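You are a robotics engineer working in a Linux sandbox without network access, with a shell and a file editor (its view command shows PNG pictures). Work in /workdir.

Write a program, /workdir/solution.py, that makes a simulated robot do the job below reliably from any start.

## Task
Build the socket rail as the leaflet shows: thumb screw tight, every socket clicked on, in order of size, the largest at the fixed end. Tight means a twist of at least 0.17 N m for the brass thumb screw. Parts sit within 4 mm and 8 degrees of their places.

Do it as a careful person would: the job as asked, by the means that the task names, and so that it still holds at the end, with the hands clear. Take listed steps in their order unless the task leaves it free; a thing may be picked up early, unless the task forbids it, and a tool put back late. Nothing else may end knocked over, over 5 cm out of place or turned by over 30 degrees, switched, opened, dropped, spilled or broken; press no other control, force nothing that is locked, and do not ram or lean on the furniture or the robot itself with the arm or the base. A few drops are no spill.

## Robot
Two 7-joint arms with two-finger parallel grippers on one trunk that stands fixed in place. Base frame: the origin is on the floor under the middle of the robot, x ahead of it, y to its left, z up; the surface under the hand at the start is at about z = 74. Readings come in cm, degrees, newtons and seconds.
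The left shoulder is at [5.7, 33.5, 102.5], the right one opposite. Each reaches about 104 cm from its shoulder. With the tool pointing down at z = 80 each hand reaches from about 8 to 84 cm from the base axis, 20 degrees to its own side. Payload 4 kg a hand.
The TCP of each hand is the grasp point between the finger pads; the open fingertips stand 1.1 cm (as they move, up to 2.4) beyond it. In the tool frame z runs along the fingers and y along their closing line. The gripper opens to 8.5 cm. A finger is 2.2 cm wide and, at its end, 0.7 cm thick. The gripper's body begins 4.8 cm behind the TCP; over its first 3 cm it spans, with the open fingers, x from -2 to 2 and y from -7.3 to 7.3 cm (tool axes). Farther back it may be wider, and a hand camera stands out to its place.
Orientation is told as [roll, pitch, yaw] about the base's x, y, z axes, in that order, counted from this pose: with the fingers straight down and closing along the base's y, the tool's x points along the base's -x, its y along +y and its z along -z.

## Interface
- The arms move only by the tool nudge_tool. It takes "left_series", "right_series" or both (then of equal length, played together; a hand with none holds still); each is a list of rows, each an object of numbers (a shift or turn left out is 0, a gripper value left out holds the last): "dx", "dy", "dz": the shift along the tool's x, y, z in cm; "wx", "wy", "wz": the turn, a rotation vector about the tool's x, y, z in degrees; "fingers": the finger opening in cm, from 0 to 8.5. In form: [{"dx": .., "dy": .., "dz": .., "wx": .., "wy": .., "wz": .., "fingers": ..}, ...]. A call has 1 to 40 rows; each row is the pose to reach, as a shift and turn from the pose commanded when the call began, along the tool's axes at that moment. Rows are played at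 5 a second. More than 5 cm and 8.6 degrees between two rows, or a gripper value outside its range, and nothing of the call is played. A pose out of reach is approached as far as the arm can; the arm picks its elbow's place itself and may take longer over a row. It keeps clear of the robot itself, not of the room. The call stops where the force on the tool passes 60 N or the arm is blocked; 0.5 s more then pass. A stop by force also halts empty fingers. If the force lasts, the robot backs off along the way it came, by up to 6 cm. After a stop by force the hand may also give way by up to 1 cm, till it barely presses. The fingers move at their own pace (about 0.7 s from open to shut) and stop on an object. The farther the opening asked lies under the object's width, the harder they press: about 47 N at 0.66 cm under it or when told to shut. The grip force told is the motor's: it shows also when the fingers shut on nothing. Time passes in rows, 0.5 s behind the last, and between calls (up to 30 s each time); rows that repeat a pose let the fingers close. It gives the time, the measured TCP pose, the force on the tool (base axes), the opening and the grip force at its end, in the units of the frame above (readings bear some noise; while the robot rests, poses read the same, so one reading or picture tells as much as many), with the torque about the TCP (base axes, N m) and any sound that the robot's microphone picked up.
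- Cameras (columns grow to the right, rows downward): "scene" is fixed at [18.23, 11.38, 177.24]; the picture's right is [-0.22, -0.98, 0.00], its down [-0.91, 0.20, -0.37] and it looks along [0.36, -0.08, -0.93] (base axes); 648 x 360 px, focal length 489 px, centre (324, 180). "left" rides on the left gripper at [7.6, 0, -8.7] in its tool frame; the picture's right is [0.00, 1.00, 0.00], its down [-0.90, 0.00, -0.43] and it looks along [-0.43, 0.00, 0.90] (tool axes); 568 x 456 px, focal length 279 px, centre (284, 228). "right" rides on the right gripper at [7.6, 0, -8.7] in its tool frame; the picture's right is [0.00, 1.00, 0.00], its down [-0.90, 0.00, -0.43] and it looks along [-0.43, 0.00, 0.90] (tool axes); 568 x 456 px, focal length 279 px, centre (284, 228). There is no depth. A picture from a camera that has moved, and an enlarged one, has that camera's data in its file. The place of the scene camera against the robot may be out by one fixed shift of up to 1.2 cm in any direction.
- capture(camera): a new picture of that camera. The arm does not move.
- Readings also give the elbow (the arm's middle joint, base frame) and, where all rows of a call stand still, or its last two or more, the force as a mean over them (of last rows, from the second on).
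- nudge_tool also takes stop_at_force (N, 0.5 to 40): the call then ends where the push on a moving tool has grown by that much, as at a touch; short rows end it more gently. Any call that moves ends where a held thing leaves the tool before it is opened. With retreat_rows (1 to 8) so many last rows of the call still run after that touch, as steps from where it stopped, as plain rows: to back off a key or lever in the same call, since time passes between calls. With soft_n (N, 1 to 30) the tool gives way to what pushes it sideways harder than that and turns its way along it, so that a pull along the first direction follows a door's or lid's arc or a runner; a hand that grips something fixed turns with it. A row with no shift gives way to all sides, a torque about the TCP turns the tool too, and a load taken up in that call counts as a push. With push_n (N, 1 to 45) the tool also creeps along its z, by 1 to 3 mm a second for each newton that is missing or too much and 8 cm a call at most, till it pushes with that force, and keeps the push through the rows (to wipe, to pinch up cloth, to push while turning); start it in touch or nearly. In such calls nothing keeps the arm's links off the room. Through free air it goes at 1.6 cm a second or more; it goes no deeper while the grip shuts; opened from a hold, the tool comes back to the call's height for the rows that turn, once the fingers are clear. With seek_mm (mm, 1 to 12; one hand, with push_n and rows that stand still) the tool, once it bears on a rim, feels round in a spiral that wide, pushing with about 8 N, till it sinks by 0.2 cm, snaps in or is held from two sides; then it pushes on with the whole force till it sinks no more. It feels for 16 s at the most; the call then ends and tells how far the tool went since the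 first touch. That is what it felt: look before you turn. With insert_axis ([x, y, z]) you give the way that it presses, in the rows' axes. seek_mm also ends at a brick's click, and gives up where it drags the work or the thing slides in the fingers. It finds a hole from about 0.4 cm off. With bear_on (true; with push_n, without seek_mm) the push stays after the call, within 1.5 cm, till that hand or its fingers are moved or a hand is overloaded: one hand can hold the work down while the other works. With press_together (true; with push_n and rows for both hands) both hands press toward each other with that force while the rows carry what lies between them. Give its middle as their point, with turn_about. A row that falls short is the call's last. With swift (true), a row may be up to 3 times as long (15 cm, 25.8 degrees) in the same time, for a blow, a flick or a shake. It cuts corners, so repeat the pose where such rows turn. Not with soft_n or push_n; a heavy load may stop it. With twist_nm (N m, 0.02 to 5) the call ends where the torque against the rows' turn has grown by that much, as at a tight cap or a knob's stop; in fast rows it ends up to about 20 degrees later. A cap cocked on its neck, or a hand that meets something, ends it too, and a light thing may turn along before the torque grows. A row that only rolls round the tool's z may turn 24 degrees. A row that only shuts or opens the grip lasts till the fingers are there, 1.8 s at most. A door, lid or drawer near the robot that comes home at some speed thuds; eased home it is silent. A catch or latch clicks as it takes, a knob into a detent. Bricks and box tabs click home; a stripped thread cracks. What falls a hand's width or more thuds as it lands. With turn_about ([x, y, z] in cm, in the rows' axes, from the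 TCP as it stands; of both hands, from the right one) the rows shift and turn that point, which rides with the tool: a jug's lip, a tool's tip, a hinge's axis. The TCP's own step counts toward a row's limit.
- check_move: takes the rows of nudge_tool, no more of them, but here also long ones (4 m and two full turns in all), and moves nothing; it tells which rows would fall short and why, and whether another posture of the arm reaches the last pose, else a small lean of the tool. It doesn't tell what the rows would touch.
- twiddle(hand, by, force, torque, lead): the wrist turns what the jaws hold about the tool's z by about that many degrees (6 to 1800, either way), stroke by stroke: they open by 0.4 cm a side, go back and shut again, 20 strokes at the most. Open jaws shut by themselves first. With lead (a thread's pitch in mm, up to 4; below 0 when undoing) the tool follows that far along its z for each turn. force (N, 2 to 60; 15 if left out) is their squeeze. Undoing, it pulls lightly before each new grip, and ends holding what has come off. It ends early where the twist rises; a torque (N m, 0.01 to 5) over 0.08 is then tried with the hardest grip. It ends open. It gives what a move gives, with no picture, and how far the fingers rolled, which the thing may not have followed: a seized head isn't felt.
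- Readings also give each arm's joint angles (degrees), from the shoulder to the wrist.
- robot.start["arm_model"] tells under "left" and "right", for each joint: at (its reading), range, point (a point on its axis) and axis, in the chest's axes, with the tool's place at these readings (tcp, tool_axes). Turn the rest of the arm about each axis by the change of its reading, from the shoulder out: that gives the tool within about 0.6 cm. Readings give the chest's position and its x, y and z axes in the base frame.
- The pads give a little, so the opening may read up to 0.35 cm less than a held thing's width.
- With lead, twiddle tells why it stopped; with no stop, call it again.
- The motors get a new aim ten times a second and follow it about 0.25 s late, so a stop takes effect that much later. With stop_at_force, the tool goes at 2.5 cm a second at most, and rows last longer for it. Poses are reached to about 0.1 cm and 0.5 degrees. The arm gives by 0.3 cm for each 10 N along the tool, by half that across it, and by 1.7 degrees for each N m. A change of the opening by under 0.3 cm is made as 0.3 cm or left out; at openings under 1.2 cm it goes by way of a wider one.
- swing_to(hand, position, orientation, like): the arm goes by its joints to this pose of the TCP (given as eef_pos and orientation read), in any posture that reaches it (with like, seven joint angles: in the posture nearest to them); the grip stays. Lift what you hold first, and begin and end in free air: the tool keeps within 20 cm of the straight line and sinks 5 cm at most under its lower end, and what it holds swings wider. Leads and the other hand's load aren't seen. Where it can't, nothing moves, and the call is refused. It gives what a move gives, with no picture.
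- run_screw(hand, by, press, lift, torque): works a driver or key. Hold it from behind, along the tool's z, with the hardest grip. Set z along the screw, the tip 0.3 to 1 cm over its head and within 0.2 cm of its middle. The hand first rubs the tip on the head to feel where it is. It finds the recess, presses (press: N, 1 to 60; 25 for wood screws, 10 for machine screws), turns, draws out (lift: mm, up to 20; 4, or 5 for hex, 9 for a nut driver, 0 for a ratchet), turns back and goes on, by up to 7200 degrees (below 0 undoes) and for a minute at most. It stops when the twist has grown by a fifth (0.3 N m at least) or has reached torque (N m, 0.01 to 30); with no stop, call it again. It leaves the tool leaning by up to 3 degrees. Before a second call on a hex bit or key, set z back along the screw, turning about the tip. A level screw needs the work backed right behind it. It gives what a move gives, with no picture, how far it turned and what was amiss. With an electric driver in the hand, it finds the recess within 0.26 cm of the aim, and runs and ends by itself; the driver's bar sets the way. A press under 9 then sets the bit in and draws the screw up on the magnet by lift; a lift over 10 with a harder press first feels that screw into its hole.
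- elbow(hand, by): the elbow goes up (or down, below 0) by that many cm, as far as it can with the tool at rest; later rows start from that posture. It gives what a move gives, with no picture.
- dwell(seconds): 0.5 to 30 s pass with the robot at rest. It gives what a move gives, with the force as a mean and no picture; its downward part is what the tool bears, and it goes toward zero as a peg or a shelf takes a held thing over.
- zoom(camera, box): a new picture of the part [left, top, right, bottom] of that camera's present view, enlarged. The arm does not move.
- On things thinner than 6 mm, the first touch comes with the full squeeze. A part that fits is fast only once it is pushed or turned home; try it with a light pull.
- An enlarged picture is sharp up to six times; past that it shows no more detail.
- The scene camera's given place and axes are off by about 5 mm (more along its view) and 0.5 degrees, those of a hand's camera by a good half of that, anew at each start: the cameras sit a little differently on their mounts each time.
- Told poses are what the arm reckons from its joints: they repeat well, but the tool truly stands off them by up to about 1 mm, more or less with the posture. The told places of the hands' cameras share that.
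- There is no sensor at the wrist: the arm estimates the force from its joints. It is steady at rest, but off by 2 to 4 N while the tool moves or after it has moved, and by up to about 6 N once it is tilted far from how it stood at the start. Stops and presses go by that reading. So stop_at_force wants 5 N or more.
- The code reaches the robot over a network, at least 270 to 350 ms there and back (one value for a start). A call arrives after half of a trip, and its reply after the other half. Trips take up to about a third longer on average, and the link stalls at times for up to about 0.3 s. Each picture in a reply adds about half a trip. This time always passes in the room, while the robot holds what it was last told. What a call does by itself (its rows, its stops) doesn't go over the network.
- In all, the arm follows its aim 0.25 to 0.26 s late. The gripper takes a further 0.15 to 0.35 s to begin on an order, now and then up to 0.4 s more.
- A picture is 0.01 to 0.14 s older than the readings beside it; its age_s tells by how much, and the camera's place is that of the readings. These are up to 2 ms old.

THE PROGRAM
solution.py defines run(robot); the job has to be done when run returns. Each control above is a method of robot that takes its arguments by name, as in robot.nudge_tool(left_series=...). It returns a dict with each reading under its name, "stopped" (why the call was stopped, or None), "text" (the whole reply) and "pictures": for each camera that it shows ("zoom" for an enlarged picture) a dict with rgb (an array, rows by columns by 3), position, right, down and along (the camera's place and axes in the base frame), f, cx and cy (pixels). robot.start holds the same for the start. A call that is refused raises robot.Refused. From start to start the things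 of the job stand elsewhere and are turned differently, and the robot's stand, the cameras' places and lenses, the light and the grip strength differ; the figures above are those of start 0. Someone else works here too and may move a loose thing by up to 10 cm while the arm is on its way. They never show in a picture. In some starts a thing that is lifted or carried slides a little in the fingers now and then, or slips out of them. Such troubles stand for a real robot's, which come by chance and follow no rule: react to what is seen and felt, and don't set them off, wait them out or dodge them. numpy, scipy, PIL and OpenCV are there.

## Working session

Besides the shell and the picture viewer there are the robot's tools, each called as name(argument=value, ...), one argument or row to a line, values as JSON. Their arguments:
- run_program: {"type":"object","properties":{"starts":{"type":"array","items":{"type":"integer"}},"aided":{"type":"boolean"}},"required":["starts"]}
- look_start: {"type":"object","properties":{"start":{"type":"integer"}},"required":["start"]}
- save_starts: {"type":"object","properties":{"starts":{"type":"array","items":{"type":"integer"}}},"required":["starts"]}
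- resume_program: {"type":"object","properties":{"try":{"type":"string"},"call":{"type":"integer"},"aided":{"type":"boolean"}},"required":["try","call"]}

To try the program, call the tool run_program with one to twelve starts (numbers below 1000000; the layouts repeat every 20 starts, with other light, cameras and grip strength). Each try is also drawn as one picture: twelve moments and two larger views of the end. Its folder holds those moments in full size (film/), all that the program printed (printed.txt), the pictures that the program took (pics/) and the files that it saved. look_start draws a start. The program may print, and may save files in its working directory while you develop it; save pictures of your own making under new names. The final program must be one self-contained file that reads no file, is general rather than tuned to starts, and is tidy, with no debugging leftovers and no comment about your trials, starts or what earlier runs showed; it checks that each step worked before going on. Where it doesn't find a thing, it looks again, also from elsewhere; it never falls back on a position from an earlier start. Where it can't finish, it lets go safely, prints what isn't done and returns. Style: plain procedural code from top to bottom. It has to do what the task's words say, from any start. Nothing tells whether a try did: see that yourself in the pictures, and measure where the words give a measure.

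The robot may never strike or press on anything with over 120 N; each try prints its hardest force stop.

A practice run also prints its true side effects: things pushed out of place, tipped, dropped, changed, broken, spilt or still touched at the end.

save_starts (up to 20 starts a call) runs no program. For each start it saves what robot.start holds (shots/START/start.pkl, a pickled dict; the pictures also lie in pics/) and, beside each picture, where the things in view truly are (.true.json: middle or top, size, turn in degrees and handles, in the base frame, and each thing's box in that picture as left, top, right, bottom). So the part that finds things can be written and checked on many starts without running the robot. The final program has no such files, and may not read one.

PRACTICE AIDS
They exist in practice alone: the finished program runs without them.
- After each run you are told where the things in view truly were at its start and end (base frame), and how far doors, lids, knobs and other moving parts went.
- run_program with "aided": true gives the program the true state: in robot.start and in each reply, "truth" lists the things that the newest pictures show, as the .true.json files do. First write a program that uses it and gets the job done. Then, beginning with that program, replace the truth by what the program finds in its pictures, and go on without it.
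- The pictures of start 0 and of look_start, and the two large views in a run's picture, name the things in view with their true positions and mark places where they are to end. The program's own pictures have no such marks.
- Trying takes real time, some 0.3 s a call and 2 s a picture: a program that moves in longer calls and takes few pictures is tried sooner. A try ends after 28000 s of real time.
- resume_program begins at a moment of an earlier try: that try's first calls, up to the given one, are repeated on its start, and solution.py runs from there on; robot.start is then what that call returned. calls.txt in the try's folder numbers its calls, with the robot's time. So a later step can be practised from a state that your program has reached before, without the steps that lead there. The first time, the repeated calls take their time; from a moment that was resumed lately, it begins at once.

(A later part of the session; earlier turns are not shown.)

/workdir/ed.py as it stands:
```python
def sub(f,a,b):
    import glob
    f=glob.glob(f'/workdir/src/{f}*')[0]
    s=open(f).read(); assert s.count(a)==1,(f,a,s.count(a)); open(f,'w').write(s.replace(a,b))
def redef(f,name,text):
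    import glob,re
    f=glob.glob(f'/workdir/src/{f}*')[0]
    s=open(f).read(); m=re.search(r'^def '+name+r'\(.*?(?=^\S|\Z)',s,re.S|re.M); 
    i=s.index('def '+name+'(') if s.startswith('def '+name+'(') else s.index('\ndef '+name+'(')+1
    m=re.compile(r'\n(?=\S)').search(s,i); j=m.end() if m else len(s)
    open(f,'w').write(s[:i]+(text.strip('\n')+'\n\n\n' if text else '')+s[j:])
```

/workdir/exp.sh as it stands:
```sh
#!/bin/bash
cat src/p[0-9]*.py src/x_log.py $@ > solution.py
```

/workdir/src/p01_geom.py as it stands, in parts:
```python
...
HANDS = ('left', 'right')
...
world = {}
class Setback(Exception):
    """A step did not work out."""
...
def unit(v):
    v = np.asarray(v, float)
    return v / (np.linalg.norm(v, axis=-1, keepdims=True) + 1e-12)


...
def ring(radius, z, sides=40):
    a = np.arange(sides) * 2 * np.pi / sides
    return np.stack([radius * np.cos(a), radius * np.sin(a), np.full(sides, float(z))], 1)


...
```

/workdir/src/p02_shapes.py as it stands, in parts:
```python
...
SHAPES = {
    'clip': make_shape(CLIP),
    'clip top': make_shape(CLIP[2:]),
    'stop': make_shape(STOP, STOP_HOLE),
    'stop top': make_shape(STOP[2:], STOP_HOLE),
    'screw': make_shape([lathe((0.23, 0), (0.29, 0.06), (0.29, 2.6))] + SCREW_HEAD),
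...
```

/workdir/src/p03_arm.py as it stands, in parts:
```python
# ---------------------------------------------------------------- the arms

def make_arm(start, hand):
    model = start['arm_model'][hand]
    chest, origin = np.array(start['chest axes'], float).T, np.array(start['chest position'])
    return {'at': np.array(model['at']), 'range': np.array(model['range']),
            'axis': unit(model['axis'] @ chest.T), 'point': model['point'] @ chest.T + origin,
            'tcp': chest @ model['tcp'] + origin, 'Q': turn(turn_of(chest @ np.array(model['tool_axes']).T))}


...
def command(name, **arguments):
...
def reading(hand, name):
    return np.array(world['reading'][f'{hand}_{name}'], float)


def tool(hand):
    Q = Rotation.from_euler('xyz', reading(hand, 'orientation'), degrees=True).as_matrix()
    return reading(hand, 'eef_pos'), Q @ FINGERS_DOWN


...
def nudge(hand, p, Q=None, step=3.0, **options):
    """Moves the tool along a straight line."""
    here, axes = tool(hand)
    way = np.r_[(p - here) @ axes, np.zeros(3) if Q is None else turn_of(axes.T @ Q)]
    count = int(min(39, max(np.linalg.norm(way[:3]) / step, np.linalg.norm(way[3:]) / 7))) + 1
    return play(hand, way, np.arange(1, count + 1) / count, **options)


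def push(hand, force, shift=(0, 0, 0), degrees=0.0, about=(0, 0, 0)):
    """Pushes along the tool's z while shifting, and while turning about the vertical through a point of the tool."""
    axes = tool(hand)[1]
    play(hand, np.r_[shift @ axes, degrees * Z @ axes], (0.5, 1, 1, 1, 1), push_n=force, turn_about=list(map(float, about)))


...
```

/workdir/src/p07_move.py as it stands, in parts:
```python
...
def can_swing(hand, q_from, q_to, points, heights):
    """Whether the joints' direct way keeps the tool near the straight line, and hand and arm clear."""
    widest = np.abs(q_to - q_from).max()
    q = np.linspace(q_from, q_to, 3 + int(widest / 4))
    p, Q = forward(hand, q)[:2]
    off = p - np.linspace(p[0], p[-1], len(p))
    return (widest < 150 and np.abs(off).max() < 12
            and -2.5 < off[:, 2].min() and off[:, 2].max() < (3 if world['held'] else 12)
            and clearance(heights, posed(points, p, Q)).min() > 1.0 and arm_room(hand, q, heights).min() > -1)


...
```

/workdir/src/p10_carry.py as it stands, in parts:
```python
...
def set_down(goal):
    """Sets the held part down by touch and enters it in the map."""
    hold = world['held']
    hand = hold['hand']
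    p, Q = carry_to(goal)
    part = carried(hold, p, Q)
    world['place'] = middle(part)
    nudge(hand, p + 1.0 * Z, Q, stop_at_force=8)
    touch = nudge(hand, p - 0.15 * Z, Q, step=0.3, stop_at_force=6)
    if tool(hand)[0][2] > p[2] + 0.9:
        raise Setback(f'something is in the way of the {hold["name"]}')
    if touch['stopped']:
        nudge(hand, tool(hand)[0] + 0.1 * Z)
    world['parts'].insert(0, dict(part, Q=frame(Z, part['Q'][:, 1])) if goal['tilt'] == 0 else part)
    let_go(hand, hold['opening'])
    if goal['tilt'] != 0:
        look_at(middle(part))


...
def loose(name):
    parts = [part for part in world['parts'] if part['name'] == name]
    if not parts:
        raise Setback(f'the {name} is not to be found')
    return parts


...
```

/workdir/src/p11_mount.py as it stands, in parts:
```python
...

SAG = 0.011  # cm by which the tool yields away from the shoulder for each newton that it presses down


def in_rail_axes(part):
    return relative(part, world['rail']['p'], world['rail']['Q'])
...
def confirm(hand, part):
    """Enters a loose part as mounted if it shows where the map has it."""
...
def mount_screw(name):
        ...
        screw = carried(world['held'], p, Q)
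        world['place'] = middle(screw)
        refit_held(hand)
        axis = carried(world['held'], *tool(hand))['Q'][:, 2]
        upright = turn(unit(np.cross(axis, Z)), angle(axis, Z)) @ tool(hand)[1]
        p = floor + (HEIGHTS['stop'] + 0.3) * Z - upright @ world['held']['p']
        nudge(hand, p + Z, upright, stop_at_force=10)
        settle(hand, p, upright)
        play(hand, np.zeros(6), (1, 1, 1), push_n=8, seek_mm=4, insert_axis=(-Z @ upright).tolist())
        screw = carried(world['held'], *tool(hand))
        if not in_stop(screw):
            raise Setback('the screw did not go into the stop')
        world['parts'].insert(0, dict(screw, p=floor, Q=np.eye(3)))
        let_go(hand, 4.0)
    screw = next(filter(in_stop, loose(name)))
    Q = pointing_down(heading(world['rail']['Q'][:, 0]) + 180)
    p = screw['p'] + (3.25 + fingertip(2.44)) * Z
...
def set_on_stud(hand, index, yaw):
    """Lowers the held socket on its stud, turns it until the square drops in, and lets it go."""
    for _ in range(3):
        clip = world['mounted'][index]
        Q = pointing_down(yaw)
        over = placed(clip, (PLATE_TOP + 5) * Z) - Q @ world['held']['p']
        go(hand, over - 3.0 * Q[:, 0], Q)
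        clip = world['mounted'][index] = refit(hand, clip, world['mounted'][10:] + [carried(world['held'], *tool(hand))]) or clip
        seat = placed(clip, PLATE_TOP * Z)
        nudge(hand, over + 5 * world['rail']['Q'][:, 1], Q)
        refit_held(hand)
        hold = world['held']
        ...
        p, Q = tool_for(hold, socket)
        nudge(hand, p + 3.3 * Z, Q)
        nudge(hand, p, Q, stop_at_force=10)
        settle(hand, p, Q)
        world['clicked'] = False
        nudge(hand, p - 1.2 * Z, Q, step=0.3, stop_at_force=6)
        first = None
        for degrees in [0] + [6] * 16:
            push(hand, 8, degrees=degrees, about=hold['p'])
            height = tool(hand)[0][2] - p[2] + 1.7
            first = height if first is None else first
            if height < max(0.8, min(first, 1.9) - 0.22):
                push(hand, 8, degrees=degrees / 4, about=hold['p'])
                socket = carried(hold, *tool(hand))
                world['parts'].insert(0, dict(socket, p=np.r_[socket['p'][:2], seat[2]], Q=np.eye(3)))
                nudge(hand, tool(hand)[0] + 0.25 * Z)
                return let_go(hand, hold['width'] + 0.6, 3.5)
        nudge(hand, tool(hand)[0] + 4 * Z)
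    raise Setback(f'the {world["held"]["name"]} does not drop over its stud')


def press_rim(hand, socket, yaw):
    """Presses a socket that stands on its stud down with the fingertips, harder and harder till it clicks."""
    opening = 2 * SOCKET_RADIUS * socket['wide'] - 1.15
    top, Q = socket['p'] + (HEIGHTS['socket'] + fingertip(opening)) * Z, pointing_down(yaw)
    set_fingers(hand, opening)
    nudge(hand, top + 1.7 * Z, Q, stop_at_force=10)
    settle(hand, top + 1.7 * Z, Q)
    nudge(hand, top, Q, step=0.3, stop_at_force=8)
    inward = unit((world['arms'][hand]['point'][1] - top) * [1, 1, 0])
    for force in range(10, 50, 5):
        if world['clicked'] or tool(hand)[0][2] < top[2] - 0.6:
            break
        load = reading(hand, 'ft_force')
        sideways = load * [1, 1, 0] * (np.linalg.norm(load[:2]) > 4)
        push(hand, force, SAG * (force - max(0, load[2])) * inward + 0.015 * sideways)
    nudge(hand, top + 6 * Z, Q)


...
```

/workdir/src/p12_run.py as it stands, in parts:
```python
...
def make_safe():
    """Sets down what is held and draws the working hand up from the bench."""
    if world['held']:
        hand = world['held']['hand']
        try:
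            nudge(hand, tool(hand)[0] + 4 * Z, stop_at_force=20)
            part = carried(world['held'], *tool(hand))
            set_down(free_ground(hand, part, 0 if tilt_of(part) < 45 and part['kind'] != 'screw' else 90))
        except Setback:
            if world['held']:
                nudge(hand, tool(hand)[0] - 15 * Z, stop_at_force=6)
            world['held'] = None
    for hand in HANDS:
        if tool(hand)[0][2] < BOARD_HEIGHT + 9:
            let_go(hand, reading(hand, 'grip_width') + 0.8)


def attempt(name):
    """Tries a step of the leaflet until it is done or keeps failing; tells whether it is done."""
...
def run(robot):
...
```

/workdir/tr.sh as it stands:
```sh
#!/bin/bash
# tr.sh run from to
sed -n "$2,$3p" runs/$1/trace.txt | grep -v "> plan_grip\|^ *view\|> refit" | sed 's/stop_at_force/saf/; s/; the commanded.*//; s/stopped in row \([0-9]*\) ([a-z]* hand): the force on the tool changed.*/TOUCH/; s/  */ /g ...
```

```bash
cd /workdir && cat > e_fix8.py <<'E'
from ed import *
redef('p03','play','''
def play(hand, ways, **options):
    """Plays one row for each shift and turn in the tool's axes."""
    rows = [dict(zip(('dx', 'dy', 'dz', 'wx', 'wy', 'wz'), way.tolist())) for way in ways]
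    return command('nudge_tool', **{hand + '_series': rows}, **options)
''')
sub('p03',"return play(hand, way, np.arange(1, count + 1) / count, **options)","return play(hand, np.linspace(way / count, way, count), **options)")
redef('p03','push','''
def lower(hand, p, Q):
    """Lowers the tool gently until it touches, at the pose or just under it. An early touch is tried once more."""
    for force in (6, 11):
        touch = nudge(hand, p - 0.15 * Z, Q, step=0.3, stop_at_force=force)['stopped']
        if tool(hand)[0][2] < p[2] + 0.4:
            break
    if touch:
        nudge(hand, tool(hand)[0] + 0.1 * Z)


def twist(hand, force, degrees, about):
    """Pushes along the tool's z while turning about the vertical through a point of the tool."""
    way = np.r_[0, 0, 0, degrees * Z @ tool(hand)[1]]
    play(hand, np.outer((0.5, 1, 1, 1, 1), way), push_n=force, turn_about=about.tolist())


def press(hand, force, wiggle):
    """Presses straight down, making up for the arm's sag, and circles a little so that nothing jams."""
    p, Q = tool(hand)
    inward = unit((world['arms'][hand]['point'][1] - p) * [1, 1, 0])
    shift = SAG * (force - max(0, reading(hand, 'ft_force')[2])) * inward
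    way = np.vstack([shift / 2, shift + ring(wiggle, 0, 7), shift, shift]) @ Q
    play(hand, np.pad(way, ((0, 0), (0, 3))), push_n=force)
''')
sub('p03','''# ---------------------------------------------------------------- the arms
''','''# ---------------------------------------------------------------- the arms

SAG = 0.017  # cm by which the tool yields away from the shoulder for each newton that it presses down

''')
sub('p11','''
SAG = 0.011  # cm by which the tool yields away from the shoulder for each newton that it presses down

''','')
sub('p11',"play(hand, np.zeros(6), (1, 1, 1), push_n=8","play(hand, np.zeros((3, 6)), push_n=8")
sub('p11','''    for _ in range(3):
        clip = world['mounted'][index]''','''    for force in (8, 12, 16):
        clip = world['mounted'][index]''')
sub('p11',"push(hand, 8, degrees=degrees, about=hold['p'])","twist(hand, force, degrees, hold['p'])")
sub('p11',"push(hand, 8, degrees=degrees / 4, about=hold['p'])","twist(hand, 8, degrees / 4, hold['p'])")
sub('p11','''    inward = unit((world['arms'][hand]['point'][1] - top) * [1, 1, 0])
    for force in range(10, 50, 5):
        if world['clicked'] or tool(hand)[0][2] < top[2] - 0.6:
            break
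        load = reading(hand, 'ft_force')
        sideways = load * [1, 1, 0] * (np.linalg.norm(load[:2]) > 4)
        push(hand, force, SAG * (force - max(0, load[2])) * inward + 0.015 * sideways)
''','''    for force, wiggle in [(force, 0.15) for force in range(10, 50, 5)] + [(45, 0.25), (45, 0.35)]:
        if world['clicked'] or tool(hand)[0][2] < top[2] - 0.6:
            break
        press(hand, force, wiggle)
''')
sub('p10','''    touch = nudge(hand, p - 0.15 * Z, Q, step=0.3, stop_at_force=6)
    if tool(hand)[0][2] > p[2] + 0.9:
        raise Setback(f'something is in the way of the {hold["name"]}')
    if touch['stopped']:
        nudge(hand, tool(hand)[0] + 0.1 * Z)
''','''    lower(hand, p, Q)
    if tool(hand)[0][2] > p[2] + 0.9:
        raise Setback(f'something is in the way of the {hold["name"]}')
''')
sub('p12',"nudge(hand, tool(hand)[0] - 15 * Z, stop_at_force=6)","nudge(hand, tool(hand)[0] - 15 * Z, stop_at_force=9)")
sub('p07',"widest < 150","widest < 120")
E
python3 e_fix8.py && sed -n 1,8p src/p11* && sed -n 1,8p src/p03* && grep -n "lower" src/p*.py && cat > e21.py <<'E'

def _heavy(p):
    if isinstance(p,dict):
        p={k:_heavy(v) for k,v in p.items()}
        if p.get('shape_name'): p['shape']=SHAPES[p['shape_name']]
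        return p
    return [_heavy(x) for x in p] if isinstance(p,list) else p
def _resume(robot,run,n,f):
    D=_pk.load(open(f'/workdir/runs/{run}/log.pkl','rb')); rec=[r for r in D['notes'] if r['n']==n and r['f']==f][0]
    st=_pk.load(open(f'/workdir/shots/{int(run.split("start")[1])%20}/start.pkl','rb'))
    now=robot.start
    world.clear(); world.update(_heavy(rec['state'])); world.update(robot=robot,reading=now,refused=[],clicked=False,arms={h:make_arm(now if 'arm_model' in now else st,h) for h in HANDS})
    if 'left' not in now.get('pictures',{}) or 'right' not in now['pictures']: now['pictures']={h:robot.capture(camera=h)['pictures'][h] for h in HANDS}
    return _heavy(rec['a'])
def _run(robot):
    global press
    hand,socket,yaw=_resume(robot,'016_start46',940,'press_rim'); socket=loose(socket['name'])[0]
    press_rim(hand,socket,yaw); confirm(hand,socket)
    real=press; N=[0]
    def weak(hand,force,wiggle):
        N[0]+=1
        if N[0]>10: real(hand,force,wiggle)
        elif N[0]==1: real(hand,14,wiggle)
    press=weak
    print(attempt('socket 10')); make_safe()
    print('\n'.join(l[:130] for l in _TXT if 'push_n' in l or '!!' in l or '>' in l[:4]))
E
./exp.sh e21.py; sed -n 938,944p runs/016_start46/calls.txt | cut -c1-200
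```

```text
# ---------------------------------------------------------------- the steps of the leaflet

def in_rail_axes(part):
    return relative(part, world['rail']['p'], world['rail']['Q'])


def on_track(part):
    """Whether a clip or the stop stands lengthwise on the loading block or in the slot."""
# ---------------------------------------------------------------- the arms

SAG = 0.017  # cm by which the tool yields away from the shoulder for each newton that it presses down


def make_arm(start, hand):
    model = start['arm_model'][hand]
    chest, origin = np.array(start['chest axes'], float).T, np.array(start['chest position'])
src/p03_arm.py:111:def lower(hand, p, Q):
src/p09_plan.py:89:        lower, usable = inverse(hand, p[good], Q[good], q[good])
src/p09_plan.py:90:        good[good] = usable & (lower[:, 3] > 22) & (np.abs(lower[:, 5]) > 10) & (arm_room(hand, lower, heights) > 1)
src/p10_carry.py:67:    lower(hand, p, Q)
938 2130.6 s nudge_tool
939 2132.0 s nudge_tool
940 2134.2 s nudge_tool
941 2135.7 s nudge_tool
942 2137.6 s nudge_tool
943 2138.7 s nudge_tool
944 2140.8 s nudge_tool
```

```bash
cd /workdir && sed -i 's/^def lower(/def touch_down(/' src/p03* && sed -i 's/    lower(hand, p, Q)/    touch_down(hand, p, Q)/' src/p10* && ./exp.sh e21.py
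```

```text
(no output)
```

resume_program(
  try="016_start46",
  call=940,
)

```text
start 46: the program ran to its end; ended at 2386 s after 123 calls; force stops 1, the hardest at 60 N; side effects: none; picture: runs/017_start46/film.png
truly, at the start (base frame, cm): red rail clip middle [65.9, -8.8, 76.4], turned 149.0 degrees; red rail clip middle [76.3, -15.0, 76.4], turned 158.0 degrees; red rail clip middle [69.9, -46.4, 75.7], turned -90.0 degrees; red rail clip middle [64.2, -39.0, 76.4], turned 101.0 degrees; red rail clip middle [77.7, -5.2, 76.4], turned 24.0 degrees; red rail clip middle [69.6, -20.0, 76.4], turned -35.0 degrees; red rail clip middle [75.6, -34.3, 76.4], turned 7.0 degrees; red rail clip middle [84.2, -40.5, 75.9], turned 0.0 degrees; black rail stop middle [48.3, -34.5, 75.1], turned -55.0 degrees; twenty-four millimetre impact socket middle [67.2, 16.7, 77.1], turned -90.0 degrees; twenty-two millimetre impact socket middle [76.0, 0.4, 77.1], turned 151.0 degrees; twenty-one millimetre impact socket middle [73.2, 36.7, 75.6], turned -118.0 degrees; nineteen millimetre impact socket middle [63.9, 7.6, 76.6], turned -83.0 degrees; seventeen millimetre impact socket middle [64.2, 22.6, 76.5], turned 10.0 degrees; fifteen millimetre impact socket middle [75.9, 9.8, 76.4], turned -55.0 degrees; thirteen millimetre impact socket middle [67.2, 3.5, 77.1], turned -90.0 degrees
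truly, at the end (base frame, cm): red rail clip middle [59.3, 1.6, 77.1], turned 90.0 degrees; red rail clip middle [59.3, -10.0, 77.1], turned 90.0 degrees; red rail clip middle [59.2, -6.0, 77.1], turned -90.0 degrees; red rail clip middle [59.2, -2.2, 77.1], turned 90.0 degrees; red rail clip middle [59.3, -13.8, 77.1], turned -89.0 degrees; red rail clip middle [59.2, -17.6, 77.1], turned 90.0 degrees; black rail stop middle [59.2, -20.9, 77.0], turned -89.0 degrees; twenty-four millimetre impact socket middle [59.2, 9.2, 79.0], turned -179.0 degrees; twenty-two millimetre impact socket middle [59.2, 5.4, 79.0], turned -178.0 degrees; twenty-one millimetre impact socket middle [59.3, 1.6, 79.0], turned 2.0 degrees; nineteen millimetre impact socket middle [59.2, -2.2, 79.0], turned 92.0 degrees; seventeen millimetre impact socket middle [59.2, -6.0, 79.0], turned 89.0 degrees; fifteen millimetre impact socket middle [59.3, -10.0, 79.0], turned -90.0 degrees; thirteen millimetre impact socket middle [59.3, -13.8, 79.0], turned 3.0 degrees; ten millimetre impact socket middle [59.2, -17.6, 79.0], turned -91.0 degrees; brass thumb screw middle [59.2, -20.9, 77.7], turned -121.0 degrees
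-123.9] F [-1.3  1.5  6.3] Mz -0.06 w 2.23
  #73 nudge r {'push_n': 8} [ 59.3  -17.68  83.09] [   0.     0.2 -118.1] F [-2.3  2.4  7.4] Mz -0.12 w 2.23
  #74 nudge r {'push_n': 8} [ 59.3  -17.68  83.04] [   0.1    0.2 -111.9] F [-2.   2.3  6.5] Mz 0.01 w 2.23
  #75 nudge r {'push_n': 8} [ 59.3  -17.69  82.75] [   0.2    0.2 -106.3] F [-2.4  2.6  5.9] Mz 0.11 w 2.23
  #76 nudge r {'push_n': 8} [ 59.33 -17.67  82.7 ] [   0.3   -0.2 -104.5] F [-1.9  1.9  7.4] Mz -0.13 w 2.23
 > press_rim #79 right <socket 10 [ 59.38 -17.59  79.02] t0 m0.95/0.37 right w2.23 o3.5 c-0.3> 269.9753211578481
  #83 nudge r {'push_n': 14} [ 59.36 -17.57  83.72] [  0.3   0.2 -90.3] F [-2.6 -0.5 13.7] Mz -0.07 w 1.15
 !! the socket 10 did not click home
> make_safe #84
> look_at #84 [ 59.17 -17.36  79.12]
> take_stock #91
> mount_socket #91 socket 10
 > plan_grip #91 right <socket 10 [ 59.38 -17.59  79.02] t0 m0.95/0.37 right w2.23 o3.5 c-0.3> {tilt 0}
 > grasp #91 <socket 10 [ 59.38 -17.59  79.02] t0 m0.95/0.37 right w2.23 o3.5 c-0.3> <socket 10 [0.  0.  2.9] t180 m0.95/0.37 righ
  > refit #92 right <socket 10 [ 59.38 -17.59  79.02] t0 m0.95/0.37 right w2.23 o3.5 c-0.3>
 > set_on_stud #98 right 7 269.9753211578481
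  > refit #100 right <clip [ 59.29 -17.62  77.17] t0 m0.72/0.51 right w1.24 o2.5 c0.8> [<socket 24 [59.13  9.19 79.02] t0 m0.63/0.
  > refit_held #102 right
  #107 nudge r {'push_n': 8} [ 59.11 -17.74  82.66] [   0.2    0.4 -130.3] F [-1.7  0.2  7.2] Mz 0.0 w 2.2
  #108 nudge r {'push_n': 8} [ 59.1  -17.78  82.4 ] [   0.2    0.5 -124.1] F [-1.3  1.8  5.3] Mz -0.19 w 2.2
  #109 nudge r {'push_n': 8} [ 59.14 -17.77  82.16] [  -0.2    0.3 -122.7] F [-2.3  2.1  6. ] Mz 0.04 w 2.2
 > press_rim #112 right <socket 10 [ 59.26 -17.58  79.02] t0 m0.92/0.36 right w2.20 o3.5 c-0.2> 269.9753211578481
  #116 nudge r {'push_n': 10} [ 59.28 -17.57  83.82] [  0.5  -0.1 -90.1] F [-1.1  0.2 10.1] Mz -0.04 w 1.12
  #117 nudge r {'push_n': 15} [ 59.3  -17.56  83.68] [  0.6   0.  -90.1] F [-2.2 -0.5 15. ] Mz -0.03 w 1.12
  #118 nudge r {'push_n': 20} [ 59.32 -17.58  83.32] [  0.6   0.1 -90.1] F [-1.9 -0.5 21.3] Mz -0.08 w 1.12 heard: snap
 > confirm #119 right <socket 10 [ 59.26 -17.58  79.02] t0 m0.92/0.36 right w2.20 o3.5 c-0.2>
  > refit #120 right <socket 10 [ 59.26 -17.58  79.02] t0 m0.92/0.36 right w2.20 o3.5 c-0.2>
> make_safe #121
calls 121 views 16 cpu 5 {'nudge_tool': [61.0, 122.0, 116.0], 'nudge_tool+push': [19.0, 149.0, 44.0], 'zoom': [16.0, 9.0, 0.0], 'swing_to': [25.0, 67.0, 91.0]}
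```

```bash
cd /workdir && ./tr.sh 017_start46 1 22 170; echo; grep -n "passed its" runs/017_start46/trace.txt | cut -c1-250; n=$(grep -n "did not click" runs/017_start46/trace.txt | head -1 | cut -d: -f1); ./tr.sh 017_start46 $n $((n+60)) 170
```

```text
> press_rim #0 right <socket 13 [59.3 -13.77 79.02] t0 m0.96/0.32 right w2.36 o3.7 c-0.3> 269.9753211578481
 #1 r [59.3 -13.8 86.15] [-0.2 -0.8 -56.6] F [-0.1 -0.3 0.5] Mz -0.15 w 1.15
 #2 r {'saf': 10} [59.3 -13.7 85.02] [-0.1 0.1 -90.1] F [-0.9 1.4 2.3] Mz 0.06 w 1.15
 #3 r {'saf': 15} [59.38 -13.86 85.04] [-0.1 0.1 -90.] F [-1.2 1.1 2.7] Mz 0.03 w 1.15
 #4 r {'saf': 15} [59.24 -13.73 85.05] [-0.1 0.1 -90.] F [-0.4 0.2 1.8] Mz 0.04 w 1.15
 #5 r {'saf': 8} [59.29 -13.74 84.16] [-0.1 0.1 -90.] F [0.5 0.8 0.6] Mz -0.03 w 1.15 TOUCH
 #6 r {'push_n': 10} [59.28 -13.75 84.12] [0.3 0.2 -90.1] F [-1.4 0.1 10.6] Mz -0.06 w 1.15
 #7 r {'push_n': 15} [59.3 -13.73 83.86] [0.4 0.3 -90.] F [-1.2 0.8 15.8] Mz -0.01 w 1.21
 #8 r {'push_n': 20} [59.29 -13.72 83.82] [0.5 0.3 -90.1] F [-1.8 0.9 20.] Mz 0.02 w 1.21
 #9 r {'push_n': 25} [59.27 -13.75 83.76] [0.6 0.4 -90.1] F [-1.9 0.5 24.3] Mz 0.02 w 1.21
 #10 r {'push_n': 30} [59.26 -13.75 83.71] [0.8 0.4 -90.1] F [-3.6 1.2 29.8] Mz 0.06 w 1.21
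 #11 r {'push_n': 35} [59.34 -13.74 83.33] [0.4 0.4 -90.1] F [0. 1. 2.7] Mz -0.08 w 1.15 heard: snap stopped in row 4 (right hand): the force on the tool passed its limit
 #12 r [59.33 -13.8 89.28] [0.2 0. -90.2] F [-0.1 -0.5 2.2] Mz -0.08 w 1.15
> confirm #12 right <socket 13 [59.3 -13.77 79.02] t0 m0.96/0.32 right w2.36 o3.7 c-0.3>
 #13 r [59.34 -13.74 89.3] [0.1 -0.2 -90.1] F [-0.8 0.7 1.8] Mz -0.14 w 8.53
 = <socket 13 [59.3 -13.81 79.02] t0 m0.60/0.31 right w2.36 o3.7 c-0.3> [-0. -0.04 0.]
> mount_socket #14 socket 10
 = None 0.1s
 > make_handy #14 <socket 10 [77.05 18.34 76.33] t90 m0.82/0.00> right

12: #11 nudge r {'push_n': 35} [ 59.34 -13.74  83.33] [  0.4   0.4 -90.1] F [0.  1.  2.7] Mz -0.08 w 1.15 heard: snap stopped in row 4 (right hand): the force on the tool passed its limit at 60 N (the readings are from after the
 !! the socket 10 did not click home
> make_safe #84
> look_at #84 [59.17 -17.36 79.12]
 #85 r [59.19 -17.72 88.49] [-0.2 -0.2 -89.8] F [-1.5 0.4 2.1] Mz -0.09 w 8.53
 = <socket 10 [59.38 -17.59 79.02] t0 m0.95/0.37 right w2.23 o3.5 c-0.3>
> take_stock #91
> mount_socket #91 socket 10
 = <socket 10 [0. 0. 2.9] t180 m0.95/0.37 right w2.22 o3.5 c-0.2> 0.1s
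 > grasp #91 <socket 10 [59.38 -17.59 79.02] t0 m0.95/0.37 right w2.23 o3.5 c-0.3> <socket 10 [0. 0. 2.9] t180 m0.95/0.37 right w2.22 o3.5 c-0.2>
 = <socket 10 [59.24 -17.71 79.02] t0 m0.33/0.20 right w2.23 o3.5 c-0.3> [-0.14 -0.12 0.]
 #94 r [59.43 -17.63 88.44] [0. -0.1 -119.9] F [-0.1 1.6 2.2] Mz -0.17 w 3.56
 #95 r {'saf': 8} [59.21 -17.61 84.89] [0.1 -0.1 -119.9] F [-0.9 0.6 1.9] Mz 0.0 w 3.56
 #96 r {'saf': 8} [59.21 -17.75 81.88] [-0.3 0.2 -120.4] F [0.4 1.8 2.5] Mz -0.2 w 3.56
 #97 r [59.21 -17.75 81.93] [-0.3 0.2 -120.4] F [0.5 1.9 2.8] Mz -0.2 w 2.2
 #98 r [59.23 -17.76 85.49] [-0.3 0.2 -120.4] F [-0.4 0.7 -0.1] Mz -0.19 w 2.2
 > set_on_stud #98 right 7 269.9753211578481
 = <clip [59.23 -17.64 77.17] t0 m0.74/0.54 right w1.24 o2.5 c0.8> [-0.05 -0.03 -0.]
 #102 r [54.27 -17.68 86.87] [0.4 0. -90.1] F [-1. -0.3 1.1] Mz 0.09 w 2.2
 = held <socket 10 [0.21 0.01 2.37] t180 m0.92/0.36 right w2.20 o3.5 c-0.2> [0.2 0.01 4.27] axis [0. -0. -1.] was [0.05 0. 4.81] [-0. -0. -1.]
 #104 r [59.13 -17.81 86.38] [-0.2 -0.1 -130.] F [-0.4 1.1 1.4] Mz -0.05 w 2.2
 #105 r {'saf': 10} [59.05 -17.79 83.06] [-0.2 0. -129.8] F [-0.8 -0.9 2.] Mz -0.03 w 2.2
 #106 r {'saf': 6} [59.1 -17.74 82.67] [0.2 0.3 -130.3] F [-1. 0.8 2.8] Mz -0.06 w 2.2 TOUCH
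 #107 r {'push_n': 8} [59.11 -17.74 82.66] [0.2 0.4 -130.3] F [-1.7 0.2 7.2] Mz 0.0 w 2.2
 #108 r {'push_n': 8} [59.1 -17.78 82.4] [0.2 0.5 -124.1] F [-1.3 1.8 5.3] Mz -0.19 w 2.2
 #109 r {'push_n': 8} [59.14 -17.77 82.16] [-0.2 0.3 -122.7] F [-2.3 2.1 6.] Mz 0.04 w 2.2
 #110 r [59.06 -17.75 82.16] [-0.2 0.3 -122.7] F [-0.4 2.6 1.9] Mz 0.0 w 2.2
 #111 r [59.05 -17.75 82.16] [-0.2 0.3 -122.7] F [-1.2 1.9 1.7] Mz 0.0 w 2.79
 #112 r {'saf': 20} [59.07 -17.79 85.68] [-0.1 0.3 -122.7] F [-0.8 0.6 1.6] Mz -0.07 w 2.79
 > press_rim #112 right <socket 10 [59.26 -17.58 79.02] t0 m0.92/0.36 right w2.20 o3.5 c-0.2> 269.9753211578481
 #113 r [59.06 -17.79 85.65] [-0.2 0.3 -122.7] F [-0.8 0.6 1.5] Mz -0.07 w 1.12
 #114 r {'saf': 10} [59.26 -17.61 85.02] [0.2 -0.1 -89.9] F [-1.2 -0.1 2.] Mz -0.07 w 1.12
 #115 r {'saf': 8} [59.31 -17.56 83.88] [0.1 -0.2 -90.1] F [-1.1 -0.3 2.9] Mz 0.06 w 1.12 TOUCH
 #116 r {'push_n': 10} [59.28 -17.57 83.82] [0.5 -0.1 -90.1] F [-1.1 0.2 10.1] Mz -0.04 w 1.12
 #117 r {'push_n': 15} [59.3 -17.56 83.68] [0.6 0. -90.1] F [-2.2 -0.5 15.] Mz -0.03 w 1.12
 #118 r {'push_n': 20} [59.32 -17.58 83.32] [0.6 0.1 -90.1] F [-1.9 -0.5 21.3] Mz -0.08 w 1.12 heard: snap
 #119 r [58.89 -17.63 88.1] [-0.6 -0.1 -90.1] F [-0.9 0.4 0.2] Mz 0.02 w 1.12
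 > confirm #119 right <socket 10 [59.26 -17.58 79.02] t0 m0.92/0.36 right w2.20 o3.5 c-0.2>
 #120 r [58.91 -17.65 88.14] [-0.6 -0.1 -90.1] F [-0.6 0.5 0.4] Mz 0.02 w 8.53
 = <socket 10 [59.16 -17.65 79.02] t0 m0.49/0.25 right w2.20 o3.5 c-0.2> [-0.1 -0.07 0.]
> make_safe #121
```

```bash
cd /workdir; for r in runs/016_*; do echo $r $(grep twidd $r/trace.txt | sed 's/.*\[ *[-0-9.]* *[-0-9.]* *\([0-9.]*\) *\] \[.*rolled: \([0-9.]*\)\(.*torque asked\)\?.*/z\1 r\2 \3|/; s/stopped: the twist at the wrist rose to the//'); done
```

```text
runs/016_start41 z81.34 r900.0 | z81.26 r540.0 torque asked| z81.27 r1.0 torque asked|
runs/016_start43 z81.49 r900.0 | z81.38 r550.0 torque asked| z81.41 r2.0 torque asked|
runs/016_start46 z81.44 r900.0 | z81.41 r540.0 torque asked| z81.42 r1.0 torque asked|
runs/016_start47 z81.4 r900.0 | z81.37 r540.0 torque asked| z81.38 r1.0 torque asked|
runs/016_start48 z81.41 r900.0 | z81.3 r540.0 torque asked| z81.32 r1.0 torque asked|
runs/016_start49 z81.46 r900.0 | z81.41 r540.0 torque asked| z81.43 r2.0 torque asked|
runs/016_start53 z81.51 r900.0 | z81.53 r540.0 torque asked| z81.56 r1.0 torque asked|
runs/016_start54 z81.51 r900.0 | z81.58 r530.0 torque asked| z81.59 r1.0 torque asked|
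runs/016_start55 z81.42 r900.0 | z81.31 r540.0 torque asked| z81.3 r1.0 torque asked|
runs/016_start56 z81.42 r900.0 | z81.31 r540.0 torque asked| z81.33 r12.0 torque asked|
runs/016_start57 z81.43 r900.0 | z81.3 r530.0 torque asked| z81.33 r1.0 torque asked|
runs/016_start58 z81.28 r900.0 | z81.3 r563.0 torque asked| z81.29 r1.0 torque asked|
```

```bash
cd /workdir; ls; wc -l src/*.py; cat exp.sh
```

```text
bak
dev.py
e1.py
e2.py
e20.py
e21.py
e3.py
e4.py
e5.py
e6.py
e7.py
e8.py
e9.py
e_fix1.py
e_fix2.py
e_fix3.py
e_fix4.py
e_fix5.py
e_fix6.py
e_fix7.py
e_fix8.py
ed.py
exp.sh
lg.py
m1.png
m2.png
m3.png
mont.py
o.png
pics
runs
sc0.png
sc10.png
shots
shp.py
solution.py
src
start0
t1.py
t10.py
t11.py
t12.py
t13.py
t14.py
t15.py
t16.py
t17.py
t18.py
t19.py
t2.py
t20.py
t21.py
t22.py
t23.py
t24.py
t25.py
t26.py
t27.py
t28.py
t29.py
t3.py
t30.py
t31.py
t32.py
t33.py
t34.py
t4.py
t5.py
t6.py
t7.py
t8.py
t9.py
tmp.pkl
tr.sh
   52 src/base0.py
   49 src/kin0.py
  124 src/p01_geom.py
  121 src/p02_shapes.py
  158 src/p03_arm.py
  120 src/p04_view.py
  100 src/p05_fit.py
  182 src/p06_find.py
  166 src/p07_move.py
  155 src/p08_look.py
  177 src/p09_plan.py
  120 src/p10_carry.py
  206 src/p11_mount.py
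   61 src/p12_run.py
   60 src/x_log.py
 1851 total
#!/bin/bash
cat src/p[0-9]*.py src/x_log.py $@ > solution.py
```

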